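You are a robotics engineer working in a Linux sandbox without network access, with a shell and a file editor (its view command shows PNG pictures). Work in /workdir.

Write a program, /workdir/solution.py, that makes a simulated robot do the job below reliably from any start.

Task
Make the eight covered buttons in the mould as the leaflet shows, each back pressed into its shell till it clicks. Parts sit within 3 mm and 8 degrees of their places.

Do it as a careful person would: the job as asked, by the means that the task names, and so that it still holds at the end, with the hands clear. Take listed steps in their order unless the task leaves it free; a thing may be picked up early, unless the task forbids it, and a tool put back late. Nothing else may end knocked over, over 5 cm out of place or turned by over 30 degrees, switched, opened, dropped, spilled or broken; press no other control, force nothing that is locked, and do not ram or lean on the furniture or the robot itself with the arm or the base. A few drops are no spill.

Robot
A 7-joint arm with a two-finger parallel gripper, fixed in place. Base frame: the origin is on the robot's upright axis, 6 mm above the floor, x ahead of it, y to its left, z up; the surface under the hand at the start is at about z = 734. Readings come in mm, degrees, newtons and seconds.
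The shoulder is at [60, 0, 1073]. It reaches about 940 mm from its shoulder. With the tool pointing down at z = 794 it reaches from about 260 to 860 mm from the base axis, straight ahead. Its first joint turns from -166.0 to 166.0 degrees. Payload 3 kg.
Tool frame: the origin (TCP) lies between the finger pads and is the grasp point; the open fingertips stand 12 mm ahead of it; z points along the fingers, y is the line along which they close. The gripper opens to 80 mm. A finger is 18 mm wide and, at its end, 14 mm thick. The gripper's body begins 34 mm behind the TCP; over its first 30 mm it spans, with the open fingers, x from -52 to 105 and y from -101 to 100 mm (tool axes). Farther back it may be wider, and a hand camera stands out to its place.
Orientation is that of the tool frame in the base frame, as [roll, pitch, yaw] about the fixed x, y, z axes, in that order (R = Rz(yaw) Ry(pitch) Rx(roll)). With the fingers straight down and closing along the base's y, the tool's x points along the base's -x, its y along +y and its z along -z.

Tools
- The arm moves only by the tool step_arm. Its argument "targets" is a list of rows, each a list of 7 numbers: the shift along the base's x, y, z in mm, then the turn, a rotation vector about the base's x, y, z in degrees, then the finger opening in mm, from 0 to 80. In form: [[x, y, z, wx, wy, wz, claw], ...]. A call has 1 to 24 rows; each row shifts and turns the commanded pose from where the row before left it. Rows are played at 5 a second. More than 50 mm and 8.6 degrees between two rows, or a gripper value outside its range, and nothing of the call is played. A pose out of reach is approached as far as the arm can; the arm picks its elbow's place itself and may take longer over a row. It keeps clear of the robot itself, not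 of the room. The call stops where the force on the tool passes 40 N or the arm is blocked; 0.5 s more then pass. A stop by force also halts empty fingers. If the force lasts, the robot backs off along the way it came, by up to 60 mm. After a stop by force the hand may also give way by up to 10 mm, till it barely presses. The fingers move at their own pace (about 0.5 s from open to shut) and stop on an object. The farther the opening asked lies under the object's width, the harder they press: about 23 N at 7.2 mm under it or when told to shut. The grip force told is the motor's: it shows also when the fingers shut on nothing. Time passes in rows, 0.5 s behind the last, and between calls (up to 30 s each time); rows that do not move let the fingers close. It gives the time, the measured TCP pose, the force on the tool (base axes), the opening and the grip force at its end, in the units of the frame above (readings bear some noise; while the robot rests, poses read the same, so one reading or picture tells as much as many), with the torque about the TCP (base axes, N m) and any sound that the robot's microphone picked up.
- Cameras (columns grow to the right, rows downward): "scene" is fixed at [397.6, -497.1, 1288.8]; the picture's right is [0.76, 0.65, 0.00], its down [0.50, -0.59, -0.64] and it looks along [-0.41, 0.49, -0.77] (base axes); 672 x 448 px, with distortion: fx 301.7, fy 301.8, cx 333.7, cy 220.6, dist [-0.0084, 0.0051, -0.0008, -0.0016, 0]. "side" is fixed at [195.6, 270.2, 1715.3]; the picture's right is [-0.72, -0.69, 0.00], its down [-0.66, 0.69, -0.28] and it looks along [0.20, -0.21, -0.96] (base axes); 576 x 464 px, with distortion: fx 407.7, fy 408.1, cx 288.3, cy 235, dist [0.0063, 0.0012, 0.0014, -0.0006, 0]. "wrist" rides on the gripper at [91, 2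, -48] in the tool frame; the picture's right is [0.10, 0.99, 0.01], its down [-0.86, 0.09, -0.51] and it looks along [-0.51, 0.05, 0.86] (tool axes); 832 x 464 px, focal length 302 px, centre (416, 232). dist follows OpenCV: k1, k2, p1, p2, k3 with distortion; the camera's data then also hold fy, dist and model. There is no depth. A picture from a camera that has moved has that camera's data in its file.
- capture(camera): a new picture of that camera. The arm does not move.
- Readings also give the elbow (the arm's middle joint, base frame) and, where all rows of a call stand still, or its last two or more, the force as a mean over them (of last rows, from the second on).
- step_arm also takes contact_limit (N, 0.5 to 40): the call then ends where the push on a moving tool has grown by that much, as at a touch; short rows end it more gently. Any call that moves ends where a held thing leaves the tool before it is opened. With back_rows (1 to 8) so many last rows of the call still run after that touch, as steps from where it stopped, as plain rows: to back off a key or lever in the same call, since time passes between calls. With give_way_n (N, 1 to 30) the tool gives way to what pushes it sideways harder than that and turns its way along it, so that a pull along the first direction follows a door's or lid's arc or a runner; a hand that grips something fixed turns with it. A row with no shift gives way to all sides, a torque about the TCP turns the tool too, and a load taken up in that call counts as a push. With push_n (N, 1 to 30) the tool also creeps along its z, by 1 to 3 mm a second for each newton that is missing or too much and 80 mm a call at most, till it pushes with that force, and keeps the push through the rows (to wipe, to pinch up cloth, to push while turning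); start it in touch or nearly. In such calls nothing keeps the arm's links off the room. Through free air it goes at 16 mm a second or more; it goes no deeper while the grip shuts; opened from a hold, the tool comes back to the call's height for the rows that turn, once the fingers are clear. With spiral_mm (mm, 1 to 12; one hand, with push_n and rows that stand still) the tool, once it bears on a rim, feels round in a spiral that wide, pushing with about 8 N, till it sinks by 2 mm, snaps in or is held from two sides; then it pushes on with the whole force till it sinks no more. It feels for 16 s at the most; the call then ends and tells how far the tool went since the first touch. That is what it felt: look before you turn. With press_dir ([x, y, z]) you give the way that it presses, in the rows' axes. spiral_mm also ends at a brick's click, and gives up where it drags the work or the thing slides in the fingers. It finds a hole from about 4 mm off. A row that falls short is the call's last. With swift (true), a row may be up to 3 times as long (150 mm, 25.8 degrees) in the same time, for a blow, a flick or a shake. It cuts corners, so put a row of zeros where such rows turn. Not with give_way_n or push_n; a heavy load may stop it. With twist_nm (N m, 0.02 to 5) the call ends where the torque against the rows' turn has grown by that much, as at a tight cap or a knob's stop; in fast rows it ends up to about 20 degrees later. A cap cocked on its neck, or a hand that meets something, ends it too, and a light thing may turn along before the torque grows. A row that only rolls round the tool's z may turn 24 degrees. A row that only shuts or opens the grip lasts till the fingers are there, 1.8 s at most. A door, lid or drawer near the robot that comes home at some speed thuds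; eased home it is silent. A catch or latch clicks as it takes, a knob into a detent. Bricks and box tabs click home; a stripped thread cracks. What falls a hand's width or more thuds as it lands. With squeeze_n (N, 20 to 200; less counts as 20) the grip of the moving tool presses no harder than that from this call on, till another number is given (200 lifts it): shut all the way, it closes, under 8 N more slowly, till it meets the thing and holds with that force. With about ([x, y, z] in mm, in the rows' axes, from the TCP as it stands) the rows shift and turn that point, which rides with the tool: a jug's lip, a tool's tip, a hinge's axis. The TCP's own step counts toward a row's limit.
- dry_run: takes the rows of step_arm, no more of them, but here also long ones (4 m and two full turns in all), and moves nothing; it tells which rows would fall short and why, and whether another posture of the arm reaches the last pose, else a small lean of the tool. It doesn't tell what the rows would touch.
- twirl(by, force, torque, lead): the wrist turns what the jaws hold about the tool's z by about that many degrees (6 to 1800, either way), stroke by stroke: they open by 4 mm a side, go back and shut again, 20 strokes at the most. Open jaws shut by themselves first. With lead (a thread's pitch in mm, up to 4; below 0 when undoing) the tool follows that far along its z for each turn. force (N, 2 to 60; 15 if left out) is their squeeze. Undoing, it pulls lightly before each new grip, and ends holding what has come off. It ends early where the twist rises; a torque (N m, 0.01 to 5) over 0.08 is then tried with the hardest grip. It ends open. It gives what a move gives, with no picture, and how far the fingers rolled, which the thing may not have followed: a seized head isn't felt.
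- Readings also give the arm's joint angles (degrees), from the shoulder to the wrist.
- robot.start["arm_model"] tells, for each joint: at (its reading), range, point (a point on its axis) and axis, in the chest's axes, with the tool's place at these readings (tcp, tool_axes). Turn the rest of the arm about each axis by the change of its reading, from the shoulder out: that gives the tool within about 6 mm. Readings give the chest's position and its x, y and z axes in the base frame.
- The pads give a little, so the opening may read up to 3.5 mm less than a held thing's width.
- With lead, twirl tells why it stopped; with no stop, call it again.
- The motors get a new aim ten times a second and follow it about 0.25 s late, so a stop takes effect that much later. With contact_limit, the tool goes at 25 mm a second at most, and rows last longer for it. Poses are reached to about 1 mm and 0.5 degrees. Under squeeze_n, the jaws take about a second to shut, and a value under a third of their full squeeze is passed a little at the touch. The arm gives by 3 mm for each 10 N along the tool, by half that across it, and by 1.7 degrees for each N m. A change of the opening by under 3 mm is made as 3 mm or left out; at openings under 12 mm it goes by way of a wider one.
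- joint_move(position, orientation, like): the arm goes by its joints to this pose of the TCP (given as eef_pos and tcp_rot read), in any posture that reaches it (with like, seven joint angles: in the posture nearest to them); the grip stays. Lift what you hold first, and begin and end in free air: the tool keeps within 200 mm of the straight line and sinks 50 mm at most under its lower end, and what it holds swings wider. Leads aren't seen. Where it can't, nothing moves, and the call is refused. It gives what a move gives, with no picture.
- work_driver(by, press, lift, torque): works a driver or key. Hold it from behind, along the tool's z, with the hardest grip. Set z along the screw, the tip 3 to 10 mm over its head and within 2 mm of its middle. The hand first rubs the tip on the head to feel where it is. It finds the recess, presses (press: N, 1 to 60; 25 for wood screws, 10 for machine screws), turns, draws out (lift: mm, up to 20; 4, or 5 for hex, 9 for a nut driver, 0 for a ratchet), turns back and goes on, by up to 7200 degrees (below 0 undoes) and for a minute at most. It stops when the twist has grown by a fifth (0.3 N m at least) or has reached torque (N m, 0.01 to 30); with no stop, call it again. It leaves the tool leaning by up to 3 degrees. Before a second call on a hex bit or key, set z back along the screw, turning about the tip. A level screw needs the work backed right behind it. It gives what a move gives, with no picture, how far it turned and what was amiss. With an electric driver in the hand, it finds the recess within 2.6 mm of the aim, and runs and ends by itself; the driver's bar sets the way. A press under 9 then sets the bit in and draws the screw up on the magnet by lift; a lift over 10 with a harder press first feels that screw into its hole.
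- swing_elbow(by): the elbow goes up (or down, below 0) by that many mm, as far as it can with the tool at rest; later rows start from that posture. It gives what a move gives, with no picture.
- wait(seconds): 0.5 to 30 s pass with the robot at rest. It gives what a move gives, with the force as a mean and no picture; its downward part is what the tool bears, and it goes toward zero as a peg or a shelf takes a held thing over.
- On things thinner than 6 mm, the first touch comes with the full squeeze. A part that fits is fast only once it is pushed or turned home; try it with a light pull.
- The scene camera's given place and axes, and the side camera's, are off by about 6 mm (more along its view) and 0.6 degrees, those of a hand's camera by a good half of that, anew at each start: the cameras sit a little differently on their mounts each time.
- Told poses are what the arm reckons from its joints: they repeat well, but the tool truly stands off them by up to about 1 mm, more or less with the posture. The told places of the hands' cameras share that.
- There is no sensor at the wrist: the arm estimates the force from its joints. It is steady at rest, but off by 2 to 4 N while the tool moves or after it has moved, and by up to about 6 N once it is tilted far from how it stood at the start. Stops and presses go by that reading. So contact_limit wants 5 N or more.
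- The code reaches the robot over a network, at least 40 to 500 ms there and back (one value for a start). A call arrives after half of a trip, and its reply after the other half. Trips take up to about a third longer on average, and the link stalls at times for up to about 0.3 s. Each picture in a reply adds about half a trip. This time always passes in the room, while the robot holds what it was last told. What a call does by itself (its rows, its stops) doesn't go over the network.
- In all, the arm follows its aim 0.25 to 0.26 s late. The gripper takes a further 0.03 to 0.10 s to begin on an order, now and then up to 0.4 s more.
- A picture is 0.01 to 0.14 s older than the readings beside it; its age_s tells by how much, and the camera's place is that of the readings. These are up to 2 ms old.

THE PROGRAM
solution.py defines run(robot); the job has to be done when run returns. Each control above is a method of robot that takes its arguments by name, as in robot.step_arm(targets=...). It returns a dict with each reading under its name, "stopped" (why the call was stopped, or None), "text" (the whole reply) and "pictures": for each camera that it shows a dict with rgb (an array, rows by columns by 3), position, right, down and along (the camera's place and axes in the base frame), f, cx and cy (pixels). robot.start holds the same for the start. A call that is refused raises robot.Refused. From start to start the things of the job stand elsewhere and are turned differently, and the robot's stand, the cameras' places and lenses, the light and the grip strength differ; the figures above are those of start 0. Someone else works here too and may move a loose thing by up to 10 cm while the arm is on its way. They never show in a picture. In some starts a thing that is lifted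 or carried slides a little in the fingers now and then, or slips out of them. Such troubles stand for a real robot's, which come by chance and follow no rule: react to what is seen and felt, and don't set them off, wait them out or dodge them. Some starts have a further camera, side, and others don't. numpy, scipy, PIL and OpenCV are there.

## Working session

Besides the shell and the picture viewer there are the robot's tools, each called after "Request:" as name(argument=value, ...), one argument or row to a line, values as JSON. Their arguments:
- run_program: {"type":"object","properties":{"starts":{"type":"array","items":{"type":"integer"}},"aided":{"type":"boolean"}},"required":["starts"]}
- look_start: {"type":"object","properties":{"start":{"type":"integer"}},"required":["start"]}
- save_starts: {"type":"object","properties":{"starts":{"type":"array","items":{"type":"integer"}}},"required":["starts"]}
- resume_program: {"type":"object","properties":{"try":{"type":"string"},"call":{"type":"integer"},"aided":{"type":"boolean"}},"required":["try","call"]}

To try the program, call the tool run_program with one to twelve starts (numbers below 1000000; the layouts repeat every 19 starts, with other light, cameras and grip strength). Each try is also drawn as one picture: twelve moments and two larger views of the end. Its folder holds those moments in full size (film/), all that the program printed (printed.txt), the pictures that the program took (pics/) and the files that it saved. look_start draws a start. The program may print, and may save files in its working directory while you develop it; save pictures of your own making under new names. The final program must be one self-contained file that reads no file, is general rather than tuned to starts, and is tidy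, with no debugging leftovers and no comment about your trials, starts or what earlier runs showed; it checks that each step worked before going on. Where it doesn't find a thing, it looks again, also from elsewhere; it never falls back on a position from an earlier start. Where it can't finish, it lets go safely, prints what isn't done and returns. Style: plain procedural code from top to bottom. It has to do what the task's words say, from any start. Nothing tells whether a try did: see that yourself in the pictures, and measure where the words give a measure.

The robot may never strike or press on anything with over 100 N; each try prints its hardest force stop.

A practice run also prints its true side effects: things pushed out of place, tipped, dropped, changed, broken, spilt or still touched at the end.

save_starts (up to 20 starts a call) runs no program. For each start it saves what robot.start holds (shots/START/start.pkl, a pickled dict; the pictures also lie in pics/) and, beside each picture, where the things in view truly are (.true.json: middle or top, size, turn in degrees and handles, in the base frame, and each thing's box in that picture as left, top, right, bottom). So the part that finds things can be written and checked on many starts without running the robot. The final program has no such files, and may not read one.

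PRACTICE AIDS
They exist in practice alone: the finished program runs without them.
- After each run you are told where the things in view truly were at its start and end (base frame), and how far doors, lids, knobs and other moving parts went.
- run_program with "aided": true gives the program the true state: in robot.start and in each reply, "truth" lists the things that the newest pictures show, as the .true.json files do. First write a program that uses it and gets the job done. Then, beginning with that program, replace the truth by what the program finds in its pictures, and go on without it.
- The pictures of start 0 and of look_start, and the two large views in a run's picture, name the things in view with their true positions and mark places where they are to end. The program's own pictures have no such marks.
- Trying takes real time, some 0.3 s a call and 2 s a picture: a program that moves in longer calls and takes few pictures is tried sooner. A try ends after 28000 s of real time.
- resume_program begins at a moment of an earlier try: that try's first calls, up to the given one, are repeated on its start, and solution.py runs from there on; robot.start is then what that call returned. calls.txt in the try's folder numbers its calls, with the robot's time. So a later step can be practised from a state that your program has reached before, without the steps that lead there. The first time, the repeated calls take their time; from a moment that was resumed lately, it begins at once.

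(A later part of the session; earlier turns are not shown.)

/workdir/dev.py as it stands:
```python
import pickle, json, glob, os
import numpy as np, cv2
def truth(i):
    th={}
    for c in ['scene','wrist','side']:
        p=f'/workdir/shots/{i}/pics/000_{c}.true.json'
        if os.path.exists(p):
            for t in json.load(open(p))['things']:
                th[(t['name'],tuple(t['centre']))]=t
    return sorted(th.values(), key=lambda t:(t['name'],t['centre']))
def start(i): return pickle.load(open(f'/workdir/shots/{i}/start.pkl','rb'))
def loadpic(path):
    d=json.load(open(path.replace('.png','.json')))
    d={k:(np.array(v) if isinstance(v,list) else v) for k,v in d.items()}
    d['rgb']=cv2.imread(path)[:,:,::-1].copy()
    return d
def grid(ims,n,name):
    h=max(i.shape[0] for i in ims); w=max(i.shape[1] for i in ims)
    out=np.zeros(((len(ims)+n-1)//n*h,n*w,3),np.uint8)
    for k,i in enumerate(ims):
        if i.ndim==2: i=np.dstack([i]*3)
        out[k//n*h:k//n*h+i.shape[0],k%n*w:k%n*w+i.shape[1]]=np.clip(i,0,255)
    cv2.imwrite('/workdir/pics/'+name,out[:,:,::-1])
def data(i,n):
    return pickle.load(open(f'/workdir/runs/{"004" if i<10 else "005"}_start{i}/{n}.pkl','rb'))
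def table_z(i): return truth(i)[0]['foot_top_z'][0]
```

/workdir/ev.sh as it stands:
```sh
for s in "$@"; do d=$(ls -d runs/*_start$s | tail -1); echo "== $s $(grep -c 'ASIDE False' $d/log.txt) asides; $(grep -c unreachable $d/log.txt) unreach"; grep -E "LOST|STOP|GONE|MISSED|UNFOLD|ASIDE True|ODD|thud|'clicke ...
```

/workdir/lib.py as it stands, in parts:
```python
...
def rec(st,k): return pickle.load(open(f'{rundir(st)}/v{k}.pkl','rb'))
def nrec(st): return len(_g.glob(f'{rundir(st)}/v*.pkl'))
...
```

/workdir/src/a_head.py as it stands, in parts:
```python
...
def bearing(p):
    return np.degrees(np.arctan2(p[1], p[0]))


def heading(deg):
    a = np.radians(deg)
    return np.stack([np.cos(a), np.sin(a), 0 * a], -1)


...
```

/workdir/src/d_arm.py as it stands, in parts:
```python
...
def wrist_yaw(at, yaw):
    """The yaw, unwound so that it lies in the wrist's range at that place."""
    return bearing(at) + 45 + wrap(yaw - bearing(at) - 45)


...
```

Request:
run_program(
  starts=[110,115,116,117,118,119,120,121,122,123,124,125],
  aided=true,
)

```text
start 110: the program crashed; ended at 264 s after 206 calls; force stops 0; side effects: none; picture: runs/013_start110/film.png
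truly, at the start (base frame, mm): large button shell middle [566.0, 162.0, 751.0], turned -73.0 degrees; medium button shell middle [325.0, -159.0, 751.0], turned 148.0 degrees; large button shell middle [426.0, -168.0, 751.0], turned -88.0 degrees; small button shell middle [411.0, 277.0, 751.0], turned -116.0 degrees; medium button shell middle [413.0, 173.0, 751.0], turned 41.0 degrees; small button shell middle [360.0, -98.0, 751.0], turned -85.0 degrees; medium button shell middle [552.0, -252.0, 751.0], turned 101.0 degrees; large button shell middle [324.0, -284.0, 751.0], turned -117.0 degrees; large button back middle [591.0, 275.0, 753.0], turned 165.0 degrees; medium button back middle [624.0, -204.0, 753.0], turned -134.0 degrees; large button back middle [315.0, -46.0, 753.0], turned -169.0 degrees; small button back middle [514.0, 159.0, 753.0], turned -98.0 degrees; medium button back middle [356.0, 222.0, 753.0], turned -117.0 degrees; small button back middle [518.0, 228.0, 753.0], turned 61.0 degrees; medium button back middle [336.0, 8.0, 753.0], turned 151.0 degrees; large button back middle [316.0, 276.0, 753.0], turned -134.0 degrees
truly, at the end (base frame, mm): large button shell middle [425.0, -96.0, 766.0], turned -30.0 degrees; medium button shell middle [501.0, 16.0, 766.0], turned 146.0 degrees; large button shell middle [508.0, 77.0, 766.0], turned -100.0 degrees; small button shell middle [441.0, 24.0, 766.0], turned -158.0 degrees; medium button shell middle [449.0, 83.0, 766.0], turned 54.0 degrees; small button shell middle [485.0, -103.0, 766.0], turned -67.0 degrees; medium button shell middle [433.0, -36.0, 766.0], turned 137.0 degrees; large button shell middle [492.0, -44.0, 766.0], turned 26.0 degrees; large button back middle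 [591.0, 275.0, 753.0], turned 165.0 degrees; medium button back middle [624.0, -204.0, 753.0], turned -134.0 degrees; large button back middle [315.0, -46.0, 753.0], turned -169.0 degrees; small button back middle [514.0, 159.0, 753.0], turned -98.0 degrees; medium button back middle [356.0, 222.0, 753.0], turned -117.0 degrees; small button back middle [518.0, 228.0, 753.0], turned 61.0 degrees; medium button back middle [336.0, 8.0, 753.0], turned 151.0 degrees; large button back middle [425.0, -96.0, 775.0], turned 83.0 degrees
Traceback (most recent call last):
  File "solution.py", line 803, in run
    if not any(seat(robot, well) for _ in range(6)):
           ~~~^^^^^^^^^^^^^^^^^^^^^^^^^^^^^^^^^^^^^
  File "solution.py", line 803, in <genexpr>
    if not any(seat(robot, well) for _ in range(6)):
               ~~~~^^^^^^^^^^^^^
  File "solution.py", line 775, in seat_back
    held = bring(robot, 'back', WORLD['well_sizes'][well], home, WORLD['yaw'] + 90)
  File "solution.py", line 732, in bring
    found = approach(robot, max(wanted, key=lambda part: part['score']))
  File "solution.py", line 662, in approach
    travel(robot, hovering(grasp['pose'], *grasp['pose'][3:]), grasp['width'])
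    ~~~~~~^^^^^^^^^^^^^^^^^^^^^^^^^^^^^^^^^^^^^^^^^^^^^^^^^^^^^^^^^^^^^^^^^^^^
  File "solution.py", line 525, in travel
    unfold_wrist(robot)
    ~~~~~~~~~~~~^^^^^^^
  File "solution.py", line 514, in unfold_wrist
    take_reading(robot.joint_move(position=at_height(pose, WORLD['foot'][2] + SURVEY).tolist(),
                 ~~~~~~~~~~~~~~~~^^^^^^^^^^^^^^^^^^^^^^^^^^^^^^^^^^^^^^^^^^^^^^^^^^^^^^^^^^^^^^
Refused: it found no way there; nothing moved

start 115: the program ran to its end; ended at 519 s after 395 calls; force stops 0; side effects: none; picture: runs/013_start115/film.png
truly, at the start (base frame, mm): large button shell middle [225.0, 649.0, 745.0], turned -80.0 degrees; medium button shell middle [322.0, 602.0, 745.0], turned -68.0 degrees; large button shell middle [254.0, 494.0, 745.0], turned -75.0 degrees; small button shell middle [231.0, 709.0, 745.0], turned -65.0 degrees; medium button shell middle [256.0, 592.0, 745.0], turned -73.0 degrees; small button shell middle [82.0, 539.0, 745.0], turned -25.0 degrees; medium button shell middle [187.0, 416.0, 745.0], turned -70.0 degrees; large button shell middle [605.0, 282.0, 745.0], turned 71.0 degrees; large button back middle [441.0, 125.0, 747.0], turned 28.0 degrees; medium button back middle [427.0, 660.0, 747.0], turned -142.0 degrees; large button back middle [201.0, 361.0, 747.0], turned 108.0 degrees; small button back middle [542.0, 268.0, 747.0], turned 88.0 degrees; medium button back middle [401.0, 76.0, 747.0], turned 0.0 degrees; small button back middle [520.0, 167.0, 747.0], turned 3.0 degrees; medium button back middle [506.0, 235.0, 747.0], turned 25.0 degrees; large button back middle [584.0, 350.0, 747.0], turned 151.0 degrees
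truly, at the end (base frame, mm): large button shell middle [413.0, 346.0, 758.0], turned -113.0 degrees; medium button shell middle [380.0, 390.0, 758.0], turned -93.0 degrees; large button shell middle [357.0, 512.0, 758.0], turned -124.0 degrees; small button shell middle [458.0, 379.0, 758.0], turned -102.0 degrees; medium button shell middle [313.0, 478.0, 758.0], turned -99.0 degrees; small button shell middle [346.0, 434.0, 758.0], turned -148.0 degrees; medium button shell middle [391.0, 468.0, 758.0], turned 140.0 degrees; large button shell middle [424.0, 424.0, 758.0], turned 99.0 degrees; large button back middle [413.0, 346.0, 767.0], turned -53.0 degrees; medium button back middle [391.0, 468.0, 767.0], turned -53.0 degrees; large button back middle [424.0, 424.0, 767.0], turned 128.0 degrees; small button back middle [458.0, 379.0, 767.0], turned 127.0 degrees; medium button back middle [380.0, 390.0, 767.0], turned -53.0 degrees; small button back middle [346.0, 434.0, 767.0], turned 127.0 degrees; medium button back middle [313.0, 478.0, 767.0], turned 127.0 degrees; large button back middle [357.0, 512.0, 767.0], turned -52.0 degrees

start 116: the program ran to its end; ended at 786 s after 556 calls; force stops 0; side effects: none; picture: runs/013_start116/film.png
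truly, at the start (base frame, mm): large button shell middle [429.0, -124.0, 751.0], turned -122.0 degrees; medium button shell middle [307.0, -538.0, 751.0], turned -100.0 degrees; large button shell middle [538.0, -59.0, 751.0], turned -116.0 degrees; small button shell middle [304.0, -107.0, 751.0], turned -168.0 degrees; medium button shell middle [545.0, -261.0, 751.0], turned -107.0 degrees; small button shell middle [601.0, -67.0, 751.0], turned 44.0 degrees; medium button shell middle [695.0, -104.0, 751.0], turned -161.0 degrees; large button shell middle [586.0, -220.0, 751.0], turned -84.0 degrees; large button back middle [392.0, 15.0, 753.0], turned -107.0 degrees; medium button back middle [419.0, -461.0, 753.0], turned -34.0 degrees; large button back middle [221.0, -341.0, 753.0], turned 54.0 degrees; small button back middle [266.0, -517.0, 753.0], turned -127.0 degrees; medium button back middle [186.0, -386.0, 753.0], turned 56.0 degrees; small button back middle [125.0, -448.0, 753.0], turned -58.0 degrees; medium button back middle [301.0, -165.0, 753.0], turned -161.0 degrees; large button back middle [283.0, -429.0, 753.0], turned -80.0 degrees
truly, at the end (base frame, mm): large button shell middle [479.0, -249.0, 764.0], turned -147.0 degrees; medium button shell middle [445.0, -290.0, 764.0], turned -83.0 degrees; large button shell middle [412.0, -334.0, 764.0], turned -159.0 degrees; small button shell middle [403.0, -258.0, 764.0], turned 96.0 degrees; medium button shell middle [436.0, -216.0, 764.0], turned -61.0 degrees; small button shell middle [378.0, -376.0, 764.0], turned 10.0 degrees; medium button shell middle [370.0, -300.0, 764.0], turned 130.0 degrees; large button shell middle [336.0, -342.0, 764.0], turned -67.0 degrees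; large button back middle [336.0, -342.0, 772.0], turned -128.0 degrees; medium button back middle [436.0, -216.0, 772.0], turned 52.0 degrees; large button back middle [412.0, -334.0, 772.0], turned 52.0 degrees; small button back middle [378.0, -376.0, 772.0], turned 52.0 degrees; medium button back middle [370.0, -300.0, 772.0], turned 52.0 degrees; small button back middle [403.0, -258.0, 772.0], turned 52.0 degrees; medium button back middle [445.0, -290.0, 772.0], turned -128.0 degrees; large button back middle [479.0, -249.0, 772.0], turned 52.0 degrees

start 117: the program ran to its end; ended at 597 s after 430 calls; force stops 0; side effects: none; picture: runs/013_start117/film.png
truly, at the start (base frame, mm): large button shell middle [380.0, 677.0, 740.0], turned -16.0 degrees; medium button shell middle [226.0, 557.0, 740.0], turned -51.0 degrees; large button shell middle [597.0, 425.0, 740.0], turned -17.0 degrees; small button shell middle [661.0, 290.0, 740.0], turned -49.0 degrees; medium button shell middle [202.0, 448.0, 740.0], turned 58.0 degrees; small button shell middle [142.0, 549.0, 740.0], turned -84.0 degrees; medium button shell middle [350.0, 380.0, 740.0], turned -16.0 degrees; large button shell middle [581.0, 224.0, 740.0], turned -77.0 degrees; large button back middle [638.0, 336.0, 742.0], turned -61.0 degrees; medium button back middle [254.0, 627.0, 742.0], turned -34.0 degrees; large button back middle [172.0, 508.0, 742.0], turned 125.0 degrees; small button back middle [336.0, 321.0, 742.0], turned -25.0 degrees; medium button back middle [526.0, 206.0, 742.0], turned -51.0 degrees; small button back middle [316.0, 608.0, 742.0], turned -178.0 degrees; medium button back middle [261.0, 733.0, 742.0], turned 34.0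 degrees; large button back middle [548.0, 117.0, 742.0], turned -21.0 degrees
truly, at the end (base frame, mm): large button shell middle [405.0, 519.0, 754.0], turned 33.0 degrees; medium button shell middle [439.0, 475.0, 754.0], turned -84.0 degrees; large button shell middle [463.0, 352.0, 754.0], turned 30.0 degrees; small button shell middle [508.0, 386.0, 754.0], turned -4.0 degrees; medium button shell middle [428.0, 396.0, 754.0], turned -75.0 degrees; small button shell middle [395.0, 441.0, 754.0], turned 107.0 degrees; medium button shell middle [360.0, 485.0, 754.0], turned -18.0 degrees; large button shell middle [473.0, 430.0, 754.0], turned -15.0 degrees; large button back middle [405.0, 519.0, 762.0], turned -52.0 degrees; medium button back middle [360.0, 485.0, 762.0], turned -52.0 degrees; large button back middle [473.0, 430.0, 762.0], turned 128.0 degrees; small button back middle [395.0, 441.0, 762.0], turned -52.0 degrees; medium button back middle [428.0, 396.0, 762.0], turned -52.0 degrees; small button back middle [508.0, 386.0, 762.0], turned 128.0 degrees; medium button back middle [439.0, 475.0, 762.0], turned -52.0 degrees; large button back middle [463.0, 352.0, 762.0], turned 127.0 degrees

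start 118: the program ran to its end; ended at 511 s after 384 calls; force stops 0; side effects: none; picture: runs/013_start118/film.png
truly, at the start (base frame, mm): large button shell middle [530.0, -247.0, 750.0], turned -103.0 degrees; medium button shell middle [351.0, -30.0, 750.0], turned -93.0 degrees; large button shell middle [471.0, -252.0, 750.0], turned 18.0 degrees; small button shell middle [542.0, 250.0, 750.0], turned -140.0 degrees; medium button shell middle [356.0, 108.0, 750.0], turned -137.0 degrees; small button shell middle [433.0, 173.0, 750.0], turned -114.0 degrees; medium button shell middle [432.0, 334.0, 750.0], turned -101.0 degrees; large button shell middle [648.0, 319.0, 750.0], turned -30.0 degrees; large button back middle [458.0, 244.0, 752.0], turned -116.0 degrees; medium button back middle [380.0, 255.0, 752.0], turned -31.0 degrees; large button back middle [301.0, -152.0, 752.0], turned 128.0 degrees; small button back middle [310.0, 26.0, 752.0], turned 95.0 degrees; medium button back middle [524.0, 210.0, 752.0], turned -164.0 degrees; small button back middle [642.0, 229.0, 752.0], turned 33.0 degrees; medium button back middle [603.0, -17.0, 752.0], turned 86.0 degrees; large button back middle [576.0, -216.0, 752.0], turned 35.0 degrees
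truly, at the end (base frame, mm): large button shell middle [446.0, -45.0, 763.0], turned -95.0 degrees; medium button shell middle [457.0, 10.0, 763.0], turned -99.0 degrees; large button shell middle [534.0, 109.0, 763.0], turned 112.0 degrees; small button shell middle [468.0, 65.0, 763.0], turned -176.0 degrees; medium button shell middle [478.0, 119.0, 763.0], turned 101.0 degrees; small button shell middle [501.0, -55.0, 763.0], turned -168.0 degrees; medium button shell middle [523.0, 54.0, 763.0], turned -148.0 degrees; large button shell middle [511.0, 0.0, 763.0], turned -76.0 degrees; large button back middle [511.0, 0.0, 772.0], turned -101.0 degrees; medium button back middle [457.0, 10.0, 772.0], turned -101.0 degrees; large button back middle [446.0, -45.0, 772.0], turned 79.0 degrees; small button back middle [468.0, 65.0, 772.0], turned 79.0 degrees; medium button back middle [478.0, 119.0, 772.0], turned -101.0 degrees; small button back middle [501.0, -55.0, 772.0], turned 79.0 degrees; medium button back middle [523.0, 54.0, 772.0], turned 79.0 degrees; large button back middle [534.0, 109.0, 772.0], turned 79.0 degrees

start 119: the program ran to its end; ended at 517 s after 418 calls; force stops 0; side effects: none; picture: runs/013_start119/film.png
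truly, at the start (base frame, mm): large button shell middle [285.0, 488.0, 741.0], turned -43.0 degrees; medium button shell middle [217.0, 540.0, 741.0], turned -27.0 degrees; large button shell middle [283.0, 706.0, 741.0], turned -95.0 degrees; small button shell middle [218.0, 631.0, 741.0], turned -65.0 degrees; medium button shell middle [212.0, 484.0, 741.0], turned -82.0 degrees; small button shell middle [421.0, 579.0, 741.0], turned 161.0 degrees; medium button shell middle [346.0, 615.0, 741.0], turned -27.0 degrees; large button shell middle [358.0, 680.0, 741.0], turned -91.0 degrees; large button back middle [654.0, 188.0, 743.0], turned 98.0 degrees; medium button back middle [570.0, 365.0, 743.0], turned 148.0 degrees; large button back middle [327.0, 285.0, 743.0], turned -99.0 degrees; small button back middle [452.0, 164.0, 743.0], turned -180.0 degrees; medium button back middle [449.0, 107.0, 743.0], turned 97.0 degrees; small button back middle [364.0, 332.0, 743.0], turned 91.0 degrees; medium button back middle [570.0, 178.0, 743.0], turned -126.0 degrees; large button back middle [594.0, 292.0, 743.0], turned -68.0 degrees
truly, at the end (base frame, mm): large button shell middle [394.0, 494.0, 755.0], turned -85.0 degrees; medium button shell middle [423.0, 447.0, 755.0], turned -66.0 degrees; large button shell middle [453.0, 399.0, 755.0], turned -126.0 degrees; small button shell middle [375.0, 417.0, 755.0], turned -104.0 degrees; medium button shell middle [347.0, 466.0, 755.0], turned -125.0 degrees; small button shell middle [481.0, 351.0, 755.0], turned -155.0 degrees; medium button shell middle [404.0, 370.0, 755.0], turned -43.0 degrees; large button shell middle [433.0, 322.0, 755.0], turned -56.0 degrees; large button back middle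 [394.0, 494.0, 763.0], turned -59.0 degrees; medium button back middle [423.0, 447.0, 763.0], turned 121.0 degrees; large button back middle [433.0, 322.0, 763.0], turned -59.0 degrees; small button back middle [375.0, 417.0, 763.0], turned -59.0 degrees; medium button back middle [404.0, 370.0, 763.0], turned -59.0 degrees; small button back middle [481.0, 351.0, 763.0], turned 121.0 degrees; medium button back middle [347.0, 466.0, 763.0], turned -59.0 degrees; large button back middle [453.0, 399.0, 763.0], turned -59.0 degrees

start 120: the program crashed; ended at 317 s after 191 calls; force stops 0; side effects: cb back is still touched; picture: runs/013_start120/film.png
truly, at the start (base frame, mm): large button shell middle [311.0, 191.0, 742.0], turned 40.0 degrees; medium button shell middle [531.0, 269.0, 742.0], turned -57.0 degrees; large button shell middle [625.0, 202.0, 742.0], turned -94.0 degrees; small button shell middle [327.0, -157.0, 742.0], turned -102.0 degrees; medium button shell middle [398.0, 212.0, 742.0], turned -53.0 degrees; small button shell middle [272.0, 333.0, 742.0], turned -92.0 degrees; medium button shell middle [445.0, 304.0, 742.0], turned -108.0 degrees; large button shell middle [496.0, -131.0, 742.0], turned -54.0 degrees; large button back middle [374.0, 305.0, 743.0], turned -165.0 degrees; medium button back middle [411.0, -36.0, 743.0], turned -127.0 degrees; large button back middle [290.0, -82.0, 743.0], turned 103.0 degrees; small button back middle [588.0, 351.0, 743.0], turned 53.0 degrees; medium button back middle [357.0, 166.0, 743.0], turned 116.0 degrees; small button back middle [310.0, -192.0, 743.0], turned 39.0 degrees; medium button back middle [505.0, -217.0, 743.0], turned 174.0 degrees;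 large button back middle [587.0, -30.0, 743.0], turned 157.0 degrees
truly, at the end (base frame, mm): large button shell middle [507.0, 188.0, 755.0], turned -84.0 degrees; medium button shell middle [443.0, 79.0, 755.0], turned -86.0 degrees; large button shell middle [438.0, 24.0, 755.0], turned -64.0 degrees; small button shell middle [494.0, 20.0, 755.0], turned -101.0 degrees; medium button shell middle [451.0, 192.0, 755.0], turned -17.0 degrees; small button shell middle [446.0, 136.0, 755.0], turned 172.0 degrees; medium button shell middle [503.0, 131.0, 755.0], turned -148.0 degrees; large button shell middle [499.0, 76.0, 755.0], turned -33.0 degrees; large button back middle [374.0, 305.0, 743.0], turned -165.0 degrees; medium button back middle [411.0, -36.0, 743.0], turned -127.0 degrees; large button back middle [346.0, -105.0, 877.0], turned 101.0 degrees; small button back middle [588.0, 351.0, 743.0], turned 53.0 degrees; medium button back middle [357.0, 166.0, 743.0], turned 116.0 degrees; small button back middle [310.0, -192.0, 743.0], turned 39.0 degrees; medium button back middle [505.0, -217.0, 743.0], turned 174.0 degrees; large button back middle [587.0, -30.0, 743.0], turned 157.0 degrees
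Traceback (most recent call last):
  File "solution.py", line 803, in run
    if not any(seat(robot, well) for _ in range(6)):
           ~~~^^^^^^^^^^^^^^^^^^^^^^^^^^^^^^^^^^^^^
  File "solution.py", line 803, in <genexpr>
    if not any(seat(robot, well) for _ in range(6)):
               ~~~~^^^^^^^^^^^^^
  File "solution.py", line 775, in seat_back
    held = bring(robot, 'back', WORLD['well_sizes'][well], home, WORLD['yaw'] + 90)
  File "solution.py", line 741, in bring
    set_aside(robot, part, grasp['width'])
    ~~~~~~~~~^^^^^^^^^^^^^^^^^^^^^^^^^^^^^
  File "solution.py", line 717, in set_aside
    if travel(robot, hover) and holding(part):
       ~~~~~~^^^^^^^^^^^^^^
  File "solution.py", line 525, in travel
    unfold_wrist(robot)
    ~~~~~~~~~~~~^^^^^^^
  File "solution.py", line 514, in unfold_wrist
    take_reading(robot.joint_move(position=at_height(pose, WORLD['foot'][2] + SURVEY).tolist(),
                 ~~~~~~~~~~~~~~~~^^^^^^^^^^^^^^^^^^^^^^^^^^^^^^^^^^^^^^^^^^^^^^^^^^^^^^^^^^^^^^
Refused: it found no way there; nothing moved

start 121: the program ran to its end; ended at 584 s after 436 calls; force stops 0; side effects: none; picture: runs/013_start121/film.png
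truly, at the start (base frame, mm): large button shell middle [562.0, 304.0, 749.0], turned -96.0 degrees; medium button shell middle [357.0, 216.0, 749.0], turned -62.0 degrees; large button shell middle [329.0, 4.0, 749.0], turned -102.0 degrees; small button shell middle [575.0, 244.0, 749.0], turned -106.0 degrees; medium button shell middle [412.0, 268.0, 749.0], turned -76.0 degrees; small button shell middle [392.0, -243.0, 749.0], turned 170.0 degrees; medium button shell middle [534.0, -129.0, 749.0], turned -66.0 degrees; large button shell middle [533.0, -182.0, 749.0], turned -81.0 degrees; large button back middle [622.0, 200.0, 751.0], turned -99.0 degrees; medium button back middle [388.0, 15.0, 751.0], turned 154.0 degrees; large button back middle [355.0, 340.0, 751.0], turned 24.0 degrees; small button back middle [279.0, -111.0, 751.0], turned -179.0 degrees; medium button back middle [370.0, -74.0, 751.0], turned 164.0 degrees; small button back middle [607.0, -112.0, 751.0], turned 133.0 degrees; medium button back middle [575.0, 381.0, 751.0], turned -167.0 degrees; large button back middle [461.0, 223.0, 751.0], turned 33.0 degrees
truly, at the end (base frame, mm): large button shell middle [526.0, 29.0, 763.0], turned -125.0 degrees; medium button shell middle [528.0, 87.0, 763.0], turned 177.0 degrees; large button shell middle [531.0, 146.0, 763.0], turned 155.0 degrees; small button shell middle [522.0, -30.0, 763.0], turned -89.0 degrees; medium button shell middle [472.0, 149.0, 763.0], turned -114.0 degrees; small button shell middle [470.0, 90.0, 763.0], turned -114.0 degrees; medium button shell middle [467.0, 32.0, 763.0], turned -49.0 degrees; large button shell middle [464.0, -27.0, 763.0], turned -92.0 degrees; large button back middle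 [531.0, 146.0, 772.0], turned -93.0 degrees; medium button back middle [528.0, 87.0, 772.0], turned 87.0 degrees; large button back middle [464.0, -27.0, 772.0], turned -93.0 degrees; small button back middle [470.0, 90.0, 772.0], turned 87.0 degrees; medium button back middle [467.0, 32.0, 772.0], turned -93.0 degrees; small button back middle [522.0, -30.0, 772.0], turned -93.0 degrees; medium button back middle [472.0, 149.0, 772.0], turned -93.0 degrees; large button back middle [526.0, 29.0, 772.0], turned 87.0 degrees

start 122: the program ran to its end; ended at 512 s after 430 calls; force stops 0; side effects: none; picture: runs/013_start122/film.png
truly, at the start (base frame, mm): large button shell middle [448.0, 309.0, 749.0], turned -66.0 degrees; medium button shell middle [518.0, 265.0, 749.0], turned -104.0 degrees; large button shell middle [372.0, 322.0, 749.0], turned -107.0 degrees; small button shell middle [289.0, 226.0, 749.0], turned -102.0 degrees; medium button shell middle [503.0, 314.0, 749.0], turned -130.0 degrees; small button shell middle [330.0, 217.0, 749.0], turned 121.0 degrees; medium button shell middle [281.0, 325.0, 749.0], turned -85.0 degrees; large button shell middle [573.0, 321.0, 749.0], turned 7.0 degrees; large button back middle [359.0, -17.0, 751.0], turned 3.0 degrees; medium button back middle [301.0, -114.0, 751.0], turned -61.0 degrees; large button back middle [245.0, 363.0, 751.0], turned -172.0 degrees; small button back middle [263.0, -24.0, 751.0], turned 158.0 degrees; medium button back middle [552.0, -32.0, 751.0], turned 21.0 degrees; small button back middle [471.0, -57.0, 751.0], turned 16.0 degrees; medium button back middle [516.0, -204.0, 751.0], turned -140.0 degrees; large button back middle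 [345.0, -156.0, 751.0], turned -8.0 degrees
truly, at the end (base frame, mm): large button shell middle [465.0, 99.0, 762.0], turned -65.0 degrees; medium button shell middle [411.0, 94.0, 762.0], turned -29.0 degrees; large button shell middle [455.0, 208.0, 762.0], turned -141.0 degrees; small button shell middle [406.0, 148.0, 762.0], turned 144.0 degrees; medium button shell middle [401.0, 203.0, 762.0], turned -104.0 degrees; small button shell middle [471.0, 45.0, 762.0], turned 112.0 degrees; medium button shell middle [460.0, 154.0, 762.0], turned 160.0 degrees; large button shell middle [417.0, 39.0, 762.0], turned 57.0 degrees; large button back middle [465.0, 99.0, 771.0], turned 96.0 degrees; medium button back middle [411.0, 94.0, 771.0], turned -84.0 degrees; large button back middle [455.0, 208.0, 771.0], turned 96.0 degrees; small button back middle [406.0, 148.0, 771.0], turned -84.0 degrees; medium button back middle [401.0, 203.0, 771.0], turned 96.0 degrees; small button back middle [471.0, 45.0, 771.0], turned 96.0 degrees; medium button back middle [460.0, 154.0, 771.0], turned -84.0 degrees; large button back middle [417.0, 39.0, 771.0], turned 96.0 degrees

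start 123: the program ran to its end; ended at 435 s after 361 calls; force stops 0; side effects: none; picture: runs/013_start123/film.png
truly, at the start (base frame, mm): large button shell middle [689.0, -180.0, 750.0], turned -95.0 degrees; medium button shell middle [598.0, 164.0, 750.0], turned -37.0 degrees; large button shell middle [490.0, 103.0, 750.0], turned -69.0 degrees; small button shell middle [802.0, 127.0, 750.0], turned -85.0 degrees; medium button shell middle [447.0, 280.0, 750.0], turned -113.0 degrees; small button shell middle [451.0, -31.0, 750.0], turned 175.0 degrees; medium button shell middle [662.0, 324.0, 750.0], turned -56.0 degrees; large button shell middle [740.0, -57.0, 750.0], turned -89.0 degrees; large button back middle [550.0, -4.0, 751.0], turned 37.0 degrees; medium button back middle [761.0, -152.0, 751.0], turned 6.0 degrees; large button back middle [498.0, 266.0, 751.0], turned -24.0 degrees; small button back middle [618.0, -234.0, 751.0], turned -22.0 degrees; medium button back middle [461.0, -146.0, 751.0], turned -137.0 degrees; small button back middle [444.0, 45.0, 751.0], turned 157.0 degrees; medium button back middle [756.0, 248.0, 751.0], turned 148.0 degrees; large button back middle [515.0, -75.0, 751.0], turned -61.0 degrees
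truly, at the end (base frame, mm): large button shell middle [664.0, -23.0, 764.0], turned -75.0 degrees; medium button shell middle [599.0, 90.0, 764.0], turned -65.0 degrees; large button shell middle [658.0, 94.0, 764.0], turned 173.0 degrees; small button shell middle [603.0, 32.0, 764.0], turned -41.0 degrees; medium button shell middle [661.0, 35.0, 764.0], turned 116.0 degrees; small button shell middle [667.0, -80.0, 764.0], turned 39.0 degrees; medium button shell middle [606.0, -26.0, 764.0], turned -76.0 degrees; large button shell middle [609.0, -84.0, 764.0], turned -57.0 degrees; large button back middle [664.0, -23.0, 773.0], turned 93.0 degrees; medium button back middle [599.0, 90.0, 772.0], turned 93.0 degrees; large button back middle [609.0, -84.0, 772.0], turned -87.0 degrees; small button back middle [667.0, -80.0, 772.0], turned 93.0 degrees; medium button back middle [606.0, -26.0, 772.0], turned 93.0 degrees; small button back middle [603.0, 32.0, 772.0], turned 93.0 degrees; medium button back middle [661.0, 35.0, 772.0], turned -87.0 degrees; large button back middle [658.0, 94.0, 772.0], turned -87.0 degrees

start 124: the program ran to its end; ended at 525 s after 462 calls; force stops 1, the hardest at 40 N; side effects: none; picture: runs/013_start124/film.png
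truly, at the start (base frame, mm): large button shell middle [163.0, 487.0, 753.0], turned -16.0 degrees; medium button shell middle [192.0, 757.0, 753.0], turned -100.0 degrees; large button shell middle [131.0, 695.0, 753.0], turned -56.0 degrees; small button shell middle [182.0, 571.0, 753.0], turned -73.0 degrees; medium button shell middle [336.0, 644.0, 753.0], turned -17.0 degrees; small button shell middle [275.0, 784.0, 753.0], turned -70.0 degrees; medium button shell middle [235.0, 539.0, 753.0], turned -63.0 degrees; large button shell middle [108.0, 559.0, 753.0], turned -65.0 degrees; large button back middle [240.0, 396.0, 755.0], turned -72.0 degrees; medium button back middle [314.0, 395.0, 755.0], turned 27.0 degrees; large button back middle [346.0, 272.0, 755.0], turned 179.0 degrees; small button back middle [458.0, 318.0, 755.0], turned 61.0 degrees; medium button back middle [533.0, 401.0, 755.0], turned 153.0 degrees; small button back middle [473.0, 231.0, 755.0], turned -112.0 degrees; medium button back middle [622.0, 353.0, 755.0], turned 98.0 degrees; large button back middle [591.0, 434.0, 755.0], turned -24.0 degrees
truly, at the end (base frame, mm): large button shell middle [349.0, 593.0, 768.0], turned -149.0 degrees; medium button shell middle [300.0, 555.0, 768.0], turned 176.0 degrees; large button shell middle [414.0, 407.0, 768.0], turned -97.0 degrees; small button shell middle [338.0, 506.0, 768.0], turned -115.0 degrees; medium button shell middle [376.0, 456.0, 768.0], turned -45.0 degrees; small button shell middle [462.0, 445.0, 768.0], turned -94.0 degrees; medium button shell middle [387.0, 543.0, 768.0], turned -154.0 degrees; large button shell middle [425.0, 494.0, 768.0], turned 163.0 degrees; large button back middle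 [349.0, 593.0, 778.0], turned -52.0 degrees; medium button back middle [300.0, 555.0, 778.0], turned -52.0 degrees; large button back middle [414.0, 407.0, 778.0], turned 127.0 degrees; small button back middle [338.0, 506.0, 778.0], turned 127.0 degrees; medium button back middle [376.0, 456.0, 778.0], turned 128.0 degrees; small button back middle [462.0, 445.0, 778.0], turned -53.0 degrees; medium button back middle [387.0, 543.0, 778.0], turned -52.0 degrees; large button back middle [425.0, 494.0, 778.0], turned -52.0 degrees

start 125: the program ran to its end; ended at 696 s after 423 calls; force stops 0; side effects: none; picture: runs/013_start125/film.png
truly, at the start (base frame, mm): large button shell middle [401.0, 374.0, 754.0], turned -53.0 degrees; medium button shell middle [632.0, 625.0, 754.0], turned -69.0 degrees; large button shell middle [401.0, 496.0, 754.0], turned -59.0 degrees; small button shell middle [515.0, 566.0, 754.0], turned -66.0 degrees; medium button shell middle [650.0, 446.0, 754.0], turned 66.0 degrees; small button shell middle [468.0, 103.0, 754.0], turned -144.0 degrees; medium button shell middle [607.0, 503.0, 754.0], turned -96.0 degrees; large button shell middle [483.0, 436.0, 754.0], turned -164.0 degrees; large button back middle [655.0, -21.0, 755.0], turned 93.0 degrees; medium button back middle [653.0, 119.0, 755.0], turned -154.0 degrees; large button back middle [466.0, 193.0, 755.0], turned -85.0 degrees; small button back middle [440.0, 31.0, 755.0], turned -18.0 degrees; medium button back middle [568.0, 58.0, 755.0], turned -87.0 degrees; small button back middle [448.0, 577.0, 755.0], turned 53.0 degrees; medium button back middle [749.0, 154.0, 755.0], turned -50.0 degrees; large button back middle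 [760.0, 105.0, 755.0], turned 85.0 degrees
truly, at the end (base frame, mm): large button shell middle [621.0, 279.0, 769.0], turned -179.0 degrees; medium button shell middle [605.0, 339.0, 769.0], turned -99.0 degrees; large button shell middle [574.0, 203.0, 769.0], turned -170.0 degrees; small button shell middle [636.0, 218.0, 769.0], turned -101.0 degrees; medium button shell middle [559.0, 263.0, 769.0], turned 99.0 degrees; small button shell middle [545.0, 324.0, 769.0], turned 81.0 degrees; medium button shell middle [530.0, 385.0, 769.0], turned -77.0 degrees; large button shell middle [591.0, 400.0, 769.0], turned -171.0 degrees; large button back middle [621.0, 279.0, 778.0], turned -76.0 degrees; medium button back middle [530.0, 385.0, 778.0], turned -76.0 degrees; large button back middle [574.0, 203.0, 778.0], turned -76.0 degrees; small button back middle [636.0, 218.0, 778.0], turned 104.0 degrees; medium button back middle [559.0, 263.0, 778.0], turned 104.0 degrees; small button back middle [545.0, 324.0, 778.0], turned 104.0 degrees; medium button back middle [605.0, 339.0, 778.0], turned 104.0 degrees; large button back middle [591.0, 400.0, 778.0], turned 104.0 degrees
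```

```bash
cd /workdir && sh ev.sh 110 115 116 117 118 119 120 121 122 123 124 125; for s in 110 120; do tail -12 runs/013_start$s/log.txt | cut -c1-170; done
```

```text
== 110 1 asides; 2 unreach
139 GONE
264 UNFOLD [-31.2, -18.3, 11.0, 155.5, -163.0, -32.9, -40.7]
== 115 2 asides; 0 unreach
489 GONE
== 116 4 asides; 43 unreach
674 UNFOLD [-158.1, -78.7, 82.4, 149.8, 86.3, 63.8, -202.7]
677 UNFOLDED [-103.5, -12.3, 22.1, 156.9, -19.3, 15.6, -135.6] time: 677.2
== 117 4 asides; 0 unreach
== 118 2 asides; 2 unreach
== 119 3 asides; 0 unreach
== 120 2 asides; 3 unreach
297 UNFOLD [-143.2, 4.1, 112.5, 160.8, -164.9, -10.7, -46.6]
301 UNFOLDED [-38.2, -20.1, 7.8, 158.1, -163.2, -32.7, -45.3] time: 301.2
317 UNFOLD [31.4, 10.4, -56.6, 142.2, -163.9, -32.8, -34.2]
== 121 3 asides; 14 unreach
374    move [472.4 148.9 811.6  87.1   0. ] 0.0 e [-51.7 -80.4  -0.3] [0.5, -0.3, -0.1] 0.0 {'stopped in row 4': 'the held thing left the tool; the commanded pose is now the measured one'} STOP stoppe
374 LOST
== 122 4 asides; 14 unreach
== 123 1 asides; 0 unreach
== 124 3 asides; 19 unreach
390    move [ 299.8  554.6  790.3 -232.5    0. ] 0.0 e [0.4 0.6 1.1] [2.7, 0.5, 0.5] 3.5  STOP stopped in row 3: the force on the tool passed its limit at 40 N (the readings are from after the stop); 
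390 press {'z': 791.4, 'push': 0.4, 'clicked': False} 788.2348856232363
== 125 3 asides; 7 unreach
256    move [425.5 -95.2 784.9  82.6   0.1] 0.0 e [0.2 0.2 0.1] [-0.1, 1.8, 1.5] 3.3  
257    move [425.5 -95.2 784.9  82.6   0.1] 14.0 e [0.2 0.1 0. ] [-0.3, 1.7, 1.5] 14.5  
258    move [425.5 -95.2 813.7  82.6   0.1] 14.0 e [0.  0.9 0.1] [-0.1, 1.0, 0.2] 14.5  
258    picture 40
258 in well back 0 [ 0.   -0.15  0.  ] 0.7 3.3704062100423045 True [1.01 0.94 0.5  0.  ]
258 ===== back 5
258    unreachable [315.09 -46.18 763.51 187.     0.  ]
258    unreachable [315.09 -46.18 763.51 167.     0.  ]
258 plan {'pose': array([315.1, -46.2, 765.1, 187. ,  12. ]), 'width': 13.2, 'direct': False, 'cost': 36.7, 'gap': 18.3, 'room': 19.9}
262    move [315.1 -46.2 813.7 187.   12. ] 13.2 e [ 0.3  0.1 -0.1] [0.4, 1.4, -0.4] 14.5  
264    move [ 315.2  -46.2  960.7 -173.    12. ] 13.2 e [-0.3  0.4 -5.5] [-0.9, 0.6, 0.6] 14.5 {'out of reach, approached as far as the arm can': 'row 4 (row 4: joint 5, 
264 UNFOLD [-31.2, -18.3, 11.0, 155.5, -163.0, -32.9, -40.7]
304    move [290.4 -81.4 804.9 181.   12. ] 21.0 e [ 0.3 -0.  33.4] [-1.4, 1.2, -1.3] 21.3 {'out of reach, approached as far as the arm can': "row 4 (row 4: the arm can't
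304    picture 37
304 near [('large back', array([289.77, -81.51, 736.9 ]), 102.0, 0.75, 0, array([0.99, 0.93, 0.68, 1.  ]))]
304 plan {'pose': array([289.8, -81.5, 754.7, 177. ,   0. ]), 'width': 21, 'direct': False, 'cost': 13.6, 'gap': 20, 'room': 27.3}
307    move [289.8 -81.5 772.7 177.    0. ] 21.0 e [-0.4  0.1  0. ] [-1.0, -0.4, -1.1] 21.3  
310    move [ 289.8  -81.5  754.7 -183.    -0. ] 21.0 e [ 0.3 -0.1  0.3] [-1.6, 0.1, -0.5] 21.3  
311    move [ 289.8  -81.5  754.7 -183.    -0. ] 0.0 e [0.3 0.  0.4] [-1.7, -0.1, -0.4] 10.6  
313    move [ 289.8  -81.5  804.9 -183.    -0. ] 0.0 e [-0.1  0.5  0.4] [-1.3, 0.4, 0.2] 10.6  
313 ASIDE False 10.6
315    move [ 346.1 -105.   804.9 -184.2   -0. ] 0.0 e [-0.   0.8  0. ] [-0.6, 0.5, -1.8] 10.6  
317    move [ 346.2 -104.8  951.9 -184.2   -0. ] 0.0 e [ -0.9   0.3 -62.3] [-0.8, 0.1, -1.5] 10.6 {'out of reach, approached as far as the arm can': 'row 3 (row 3: joint 
317 UNFOLD [31.4, 10.4, -56.6, 142.2, -163.9, -32.8, -34.2]
```

```bash
cd /workdir && cat > t7.py <<'E'
import sys
from lib import *
rows=[]
for st in map(int,sys.argv[1:]):
    for k in range(8,nrec(st)+1):
        r=rec(st,k)['reading']; p=np.array(r['eef_pos']); A=Rot.from_euler('xyz',r['tcp_rot'],degrees=True).as_matrix()
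        yaw=bearing(A[:,1])-90; e=np.array(r['elbow'])
        side=(e-[60,0,0])@heading(bearing(p-[60,0,0])+90)
        rows.append([st,k,np.hypot(*p[:2]),wrist_yaw(p,yaw)-bearing(p),np.degrees(np.arcsin(A[2,0])),side,e[2],*r['joint angles']])
R=np.array(rows)
im=np.full((500,1200,3),255,np.uint8)
for r in R:
    col=(255,0,0) if r[2]<380 else (0,150,0) if r[2]<480 else (0,0,255)
    cv2.circle(im,(int(200+r[3]*1.7),int(250-r[5]*.7)),2,col,-1); cv2.circle(im,(int(800+r[3]*1.7),int(250-r[11]*1.4)),2,col,-1)
for x in (200,800): cv2.line(im,(x,0),(x,500),(0,0,0))
cv2.line(im,(0,250),(1200,250),(0,0,0)); grid([im],1,'t.png')
np.set_printoptions(precision=0)
print(R[(abs(R[:,11])>60)|(abs(R[:,5])>230)][:45])
print('min elbow z',R[:,6].min())
E
python3 t7.py 109 111 112 113 114 115 116 117 118 119 120 121 122 123 124 125; grep -B6 -A14 "LOST" runs/013_start121/log.txt | cut -c1-220; grep -B3 -A3 GONE runs/013_start11[05]/log.txt | cut -c22-420
```

```text
[[ 114.   64.  539.  -83.    0.  224. 1247.   32.   50.  -65.  132.   70.   48.   33.]
 [ 114.   65.  539.  -18.   -0.  197. 1273.   27.   44.  -60.  133.   64.   42.  -28.]
 [ 114.   66.  539.  -85.    0.  226. 1245.   32.   51.  -65.  132.   71.   48.   35.]
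 [ 114.   67.  538.  -16.   -0.  196. 1273.   27.   44.  -60.  133.   64.   42.  -30.]
 [ 114.   74.  539.  -87.   -0.  214. 1257.   30.   48.  -63.  133.   68.   45.   38.]
 [ 114.   75.  539.  -18.    0.  179. 1285.   24.   40.  -56.  134.   60.   38.  -26.]
 [ 114.   76.  538.  -85.    0.  213. 1259.   30.   48.  -63.  133.   68.   45.   36.]
 [ 116.   76.  398.  149.   -0.  326. 1095. -111.  -84.  100.  157.   96.   80. -207.]
 [ 116.   77.  398.   47.   -0.  323. 1119. -112.  -79.  100.  157.   95.   76. -106.]
 [ 116.   78.  532.   85.    0.  300. 1113. -135.  -80.  100.  133.   90.   76. -138.]
 [ 116.   79.  531.   85.    0.  300. 1114. -135.  -80.  100.  133.   89.   76. -139.]
 [ 116.   80.  464.  146.   22.  -67. 1349. -116.   19.   27.  144.  -99.   14.  -68.]
 [ 118.   21.  351.   45.   -0.  150. 1359.   96.   23.  -82.  168.   71.   24.  -94.]
 [ 118.   22.  458.   33.    0.  173. 1325.   79.   32.  -66.  150.   63.   32.  -76.]
 [ 118.   23.  456.   32.    0.  171. 1327.   79.   31.  -66.  151.   62.   32.  -76.]
 [ 118.   56.  311.  155.    0.  160. 1357.  121.   26.  -88.  174.   79.   26. -205.]
 [ 118.   57.  374.  151.    0.  321. 1129.  111.   77.  -80.  162.   96.   75. -205.]
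 [ 118.   58.  375.   93.   -0.  319. 1142.  110.   75.  -80.  162.   95.   73. -147.]
 [ 118.   59.  473.   71.   -0.  313. 1132.  101.   77.  -80.  146.   91.   73. -123.]
 [ 118.   60.  472.   71.   -0.  313. 1131.  101.   77.  -80.  146.   91.   73. -123.]
 [ 118.   61.  683.    1.    1.  238. 1098.   83.   82.  -79.  103.   85.   78.  -39.]
 [ 118.   62.  504.   85.   -0.  301. 1149.   79.   73.  -79.  140.   88.   70. -138.]
 [ 118.   63.  504.   85.    0.  302. 1149.   79.   73.  -79.  140.   88.   70. -137.]
 [ 118.   64.  511.  -15.   -0.  304. 1155.   93.   74.  -88.  140.   81.   77.  -34.]
 [ 120.   37.  302.  197.   12.  -34. 1392.  -26.   -2.  -19.  169. -121.   -9. -104.]
 [ 121.   19.  551.   27.    0.  187. 1282.  -98.  -42.  120.  133.   60.   41.  -65.]
 [ 121.   20.  549.   27.    0.  187. 1283.  -98.  -41.  120.  134.   61.   41.  -66.]
 [ 121.   21.  549.   44.   -0.  198. 1275. -128.  -44.  118.  133.   64.   43.  -88.]
 [ 121.   22.  467.   38.   -0.  177. 1320.  -99.  -33.  115.  149.   64.   33.  -82.]
 [ 121.   23.  467.   38.   -0.  178. 1319.  -99.  -33.  115.  149.   64.   33.  -82.]
 [ 121.   25.  495.   25.   -0.  181. 1307.  -88.  -36.  117.  143.   63.   36.  -66.]
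 [ 121.   26.  495.   24.   -0.  179. 1309.  -89.  -35.  118.  143.   62.   36.  -65.]
 [ 121.   28.  535.   33.   -0.  202. 1278. -100.  -43.  117.  136.   65.   42.  -75.]
 [ 121.   29.  535.   33.    0.  203. 1278. -100.  -43.  117.  136.   65.   42.  -75.]
 [ 121.   30.  461.   -3.    0.  241. 1267. -133.  -48.  108.  146.   75.   47.  -51.]
 [ 121.   31.  478.   31.   -0.  197. 1303.  -90.  -38.  113.  146.   67.   38.  -76.]
 [ 121.   32.  478.   31.   -0.  197. 1303.  -90.  -38.  114.  146.   67.   37.  -76.]
 [ 121.   33.  625.   -3.    0.  200. 1230.  -96.  -53.  120.  117.   63.   51.  -34.]
 [ 121.   34.  523.   45.   -0.  206. 1280. -112.  -43.  115.  138.   67.   42.  -91.]
 [ 121.   35.  523.   45.   -0.  206. 1280. -112.  -43.  115.  138.   67.   42.  -91.]
 [ 121.   37.  464.   91.   -0.  168. 1326. -108.  -31.  116.  150.   62.   31. -135.]
 [ 121.   38.  464.   91.   -0.  165. 1328. -109.  -30.  116.  150.   62.   31. -134.]
 [ 121.   39.  512.    6.    0.  201. 1286.  -79.  -42.  116.  139.   65.   41.  -47.]
 [ 121.   42.  653.  -21.    0.  204. 1205. -103.  -58.  118.  111.   65.   56.  -16.]
 [ 121.   43.  596.  -22.   -0.  213. 1237.  -90.  -52.  117.  123.   66.   50.  -17.]]
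min elbow z 1095.0
366 plan {'pose': array([387. ,  14.8, 761.4, 154. ,   0. ]), 'width': 12.0, 'direct': True, 'cost': -17.9, 'gap': 20, 'room': 66.4}
368    move [387.   14.8 779.4 154.    0. ] 12.0 e [ 0.1 -0.5  0.2] [0.5, -0.2, -0.1] 11.0  
370    move [ 387.    14.8  761.4 -206.     0. ] 12.0 e [ 0.3 -0.   0.1] [1.0, 1.0, 0.2] 11.0  
371    move [ 387.    14.9  761.5 -206.     0. ] 0.0 e [ 0.3 -0.2 -0.1] [1.1, 1.0, 0.2] 3.2  
372    move [ 387.    14.9  811.6 -206.     0. ] 0.0 e [ 0.6 -0.1 -0.1] [0.8, -0.3, -0.8] 3.2  
374    move [472.4 148.9 811.6  87.1   0. ] 0.0 e [-51.7 -80.4  -0.3] [0.5, -0.3, -0.1] 0.0 {'stopped in row 4': 'the held thing left the tool; the commanded pose is now the measured one'} STOP stopped in row 4: the held
374 LOST
374    picture 51
374 plan {'pose': array([575.1, 380.5, 761.4, 359. ,   0. ]), 'width': 15.8, 'direct': True, 'cost': 10.1, 'gap': 20, 'room': 10.2}
376    move [ 457.3   61.5  811.6 -232.7    0. ] 15.8 e [-0.3 -0.1 -0.3] [0.1, 0.4, 0.9] 15.9  
380    move [457.3  61.5 811.6 359.    0. ] 15.8 e [-0.3  0.2 -0. ] [1.1, -0.7, 0.7] 15.9  
382    move [575.1 380.5 811.6 359.    0. ] 15.8 e [ 0.1 -0.1  0.1] [0.1, 0.6, 1.3] 15.9  
382    picture 52
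382 near [('medium back', array([575.87, 380.46, 743.65]), 14.0, 0.77, 0.49, array([0.74, 0.92, 0.56, 1.  ]))]
382 plan {'pose': array([575.9, 380.5, 761.4, 359. ,   0. ]), 'width': 15.8, 'direct': True, 'cost': -10.1, 'gap': 20, 'room': 10.9}
384    move [575.9 380.5 779.4 359.    0. ] 15.8 e [ 0.3 -0.6  0.1] [0.6, -1.2, 1.5] 15.9  
387    move [575.9 380.5 761.4  -1.   -0. ] 15.8 e [-0.2  0.  -0.1] [1.3, -0.3, 0.8] 15.9  
388    move [575.9 380.4 761.4  -1.   -0. ] 0.0 e [-0.2 -0.  -0.1] [1.3, -0.3, 0.7] 3.2  
389    move [575.9 380.4 811.6  -1.   -0. ] 0.0 e [ 0.1  0.3 -0.1] [-0.1, -0.2, -0.8] 3.2  
392    move [457.3  61.5 811.6  -1.    0. ] 0.0 e [ 0.   0.9 -0. ] [0.2, 0.5, 0.6] 3.2  
395    move [457.3  61.5 811.6  87.1   0. ] 0.0 e [-0.1  0.9  0.5] [1.2, 0.2, 0.0] 3.2  
.txt-139    move [413.8 172.4 813.7  70.    0. ] 41.3 e [-0.2  0.1 -0. ] [-0.4, 2.6, 0.9] 39.9  
.txt-139    picture 24
.txt-139 near [('medium shell', array([467.99, 178.02, 745.71]), 0.0, 0.76, 0.4, array([7.9 , 0.96, 0.08, 1.  ])), ('medium back', array([356.19, 221.97, 745.71]), 64.0, 0.53, 0.46, array([0.62, 0.97, 0.57, 1.  ]))]
.txt:139 GONE
.txt-139 plan {'pose': array([468. , 178. , 762.2,  30. ,   0. ]), 'width': 41.3, 'direct': True, 'cost': 0.7, 'gap': 10.1, 'room': 56.0}
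.txt-142    move [468.  178.  813.7  30.    0. ] 41.3 e [0.8 0.7 0.2] [-0.2, 3.1, 0.8] 39.9  
.txt-142    picture 25

.txt-489    move [542.8 268.6 808.4  92.    0. ] 12.0 e [ 0.4 -0.4  0. ] [0.7, -0.1, -0.3] 10.8  
.txt-489    picture 60
.txt-489 near [('small back', array([568.64, 193.8 , 740.39]), 92.0, 0.78, 0.5, array([0.72, 0.96, 0.74, 1.  ]))]
.txt:489 GONE
.txt-489 plan {'pose': array([570.3, 193.1, 758.2, 442. ,   0. ]), 'width': 14.5, 'direct': True, 'cost': 28.1, 'gap': 20, 'room': -3.0}
.txt-491    move [570.3 193.1 808.4 442.    0. ] 14.5 e [-0.   0.3  0.1] [0.2, 0.2, -0.2] 14.7  
.txt-491    picture 61
```

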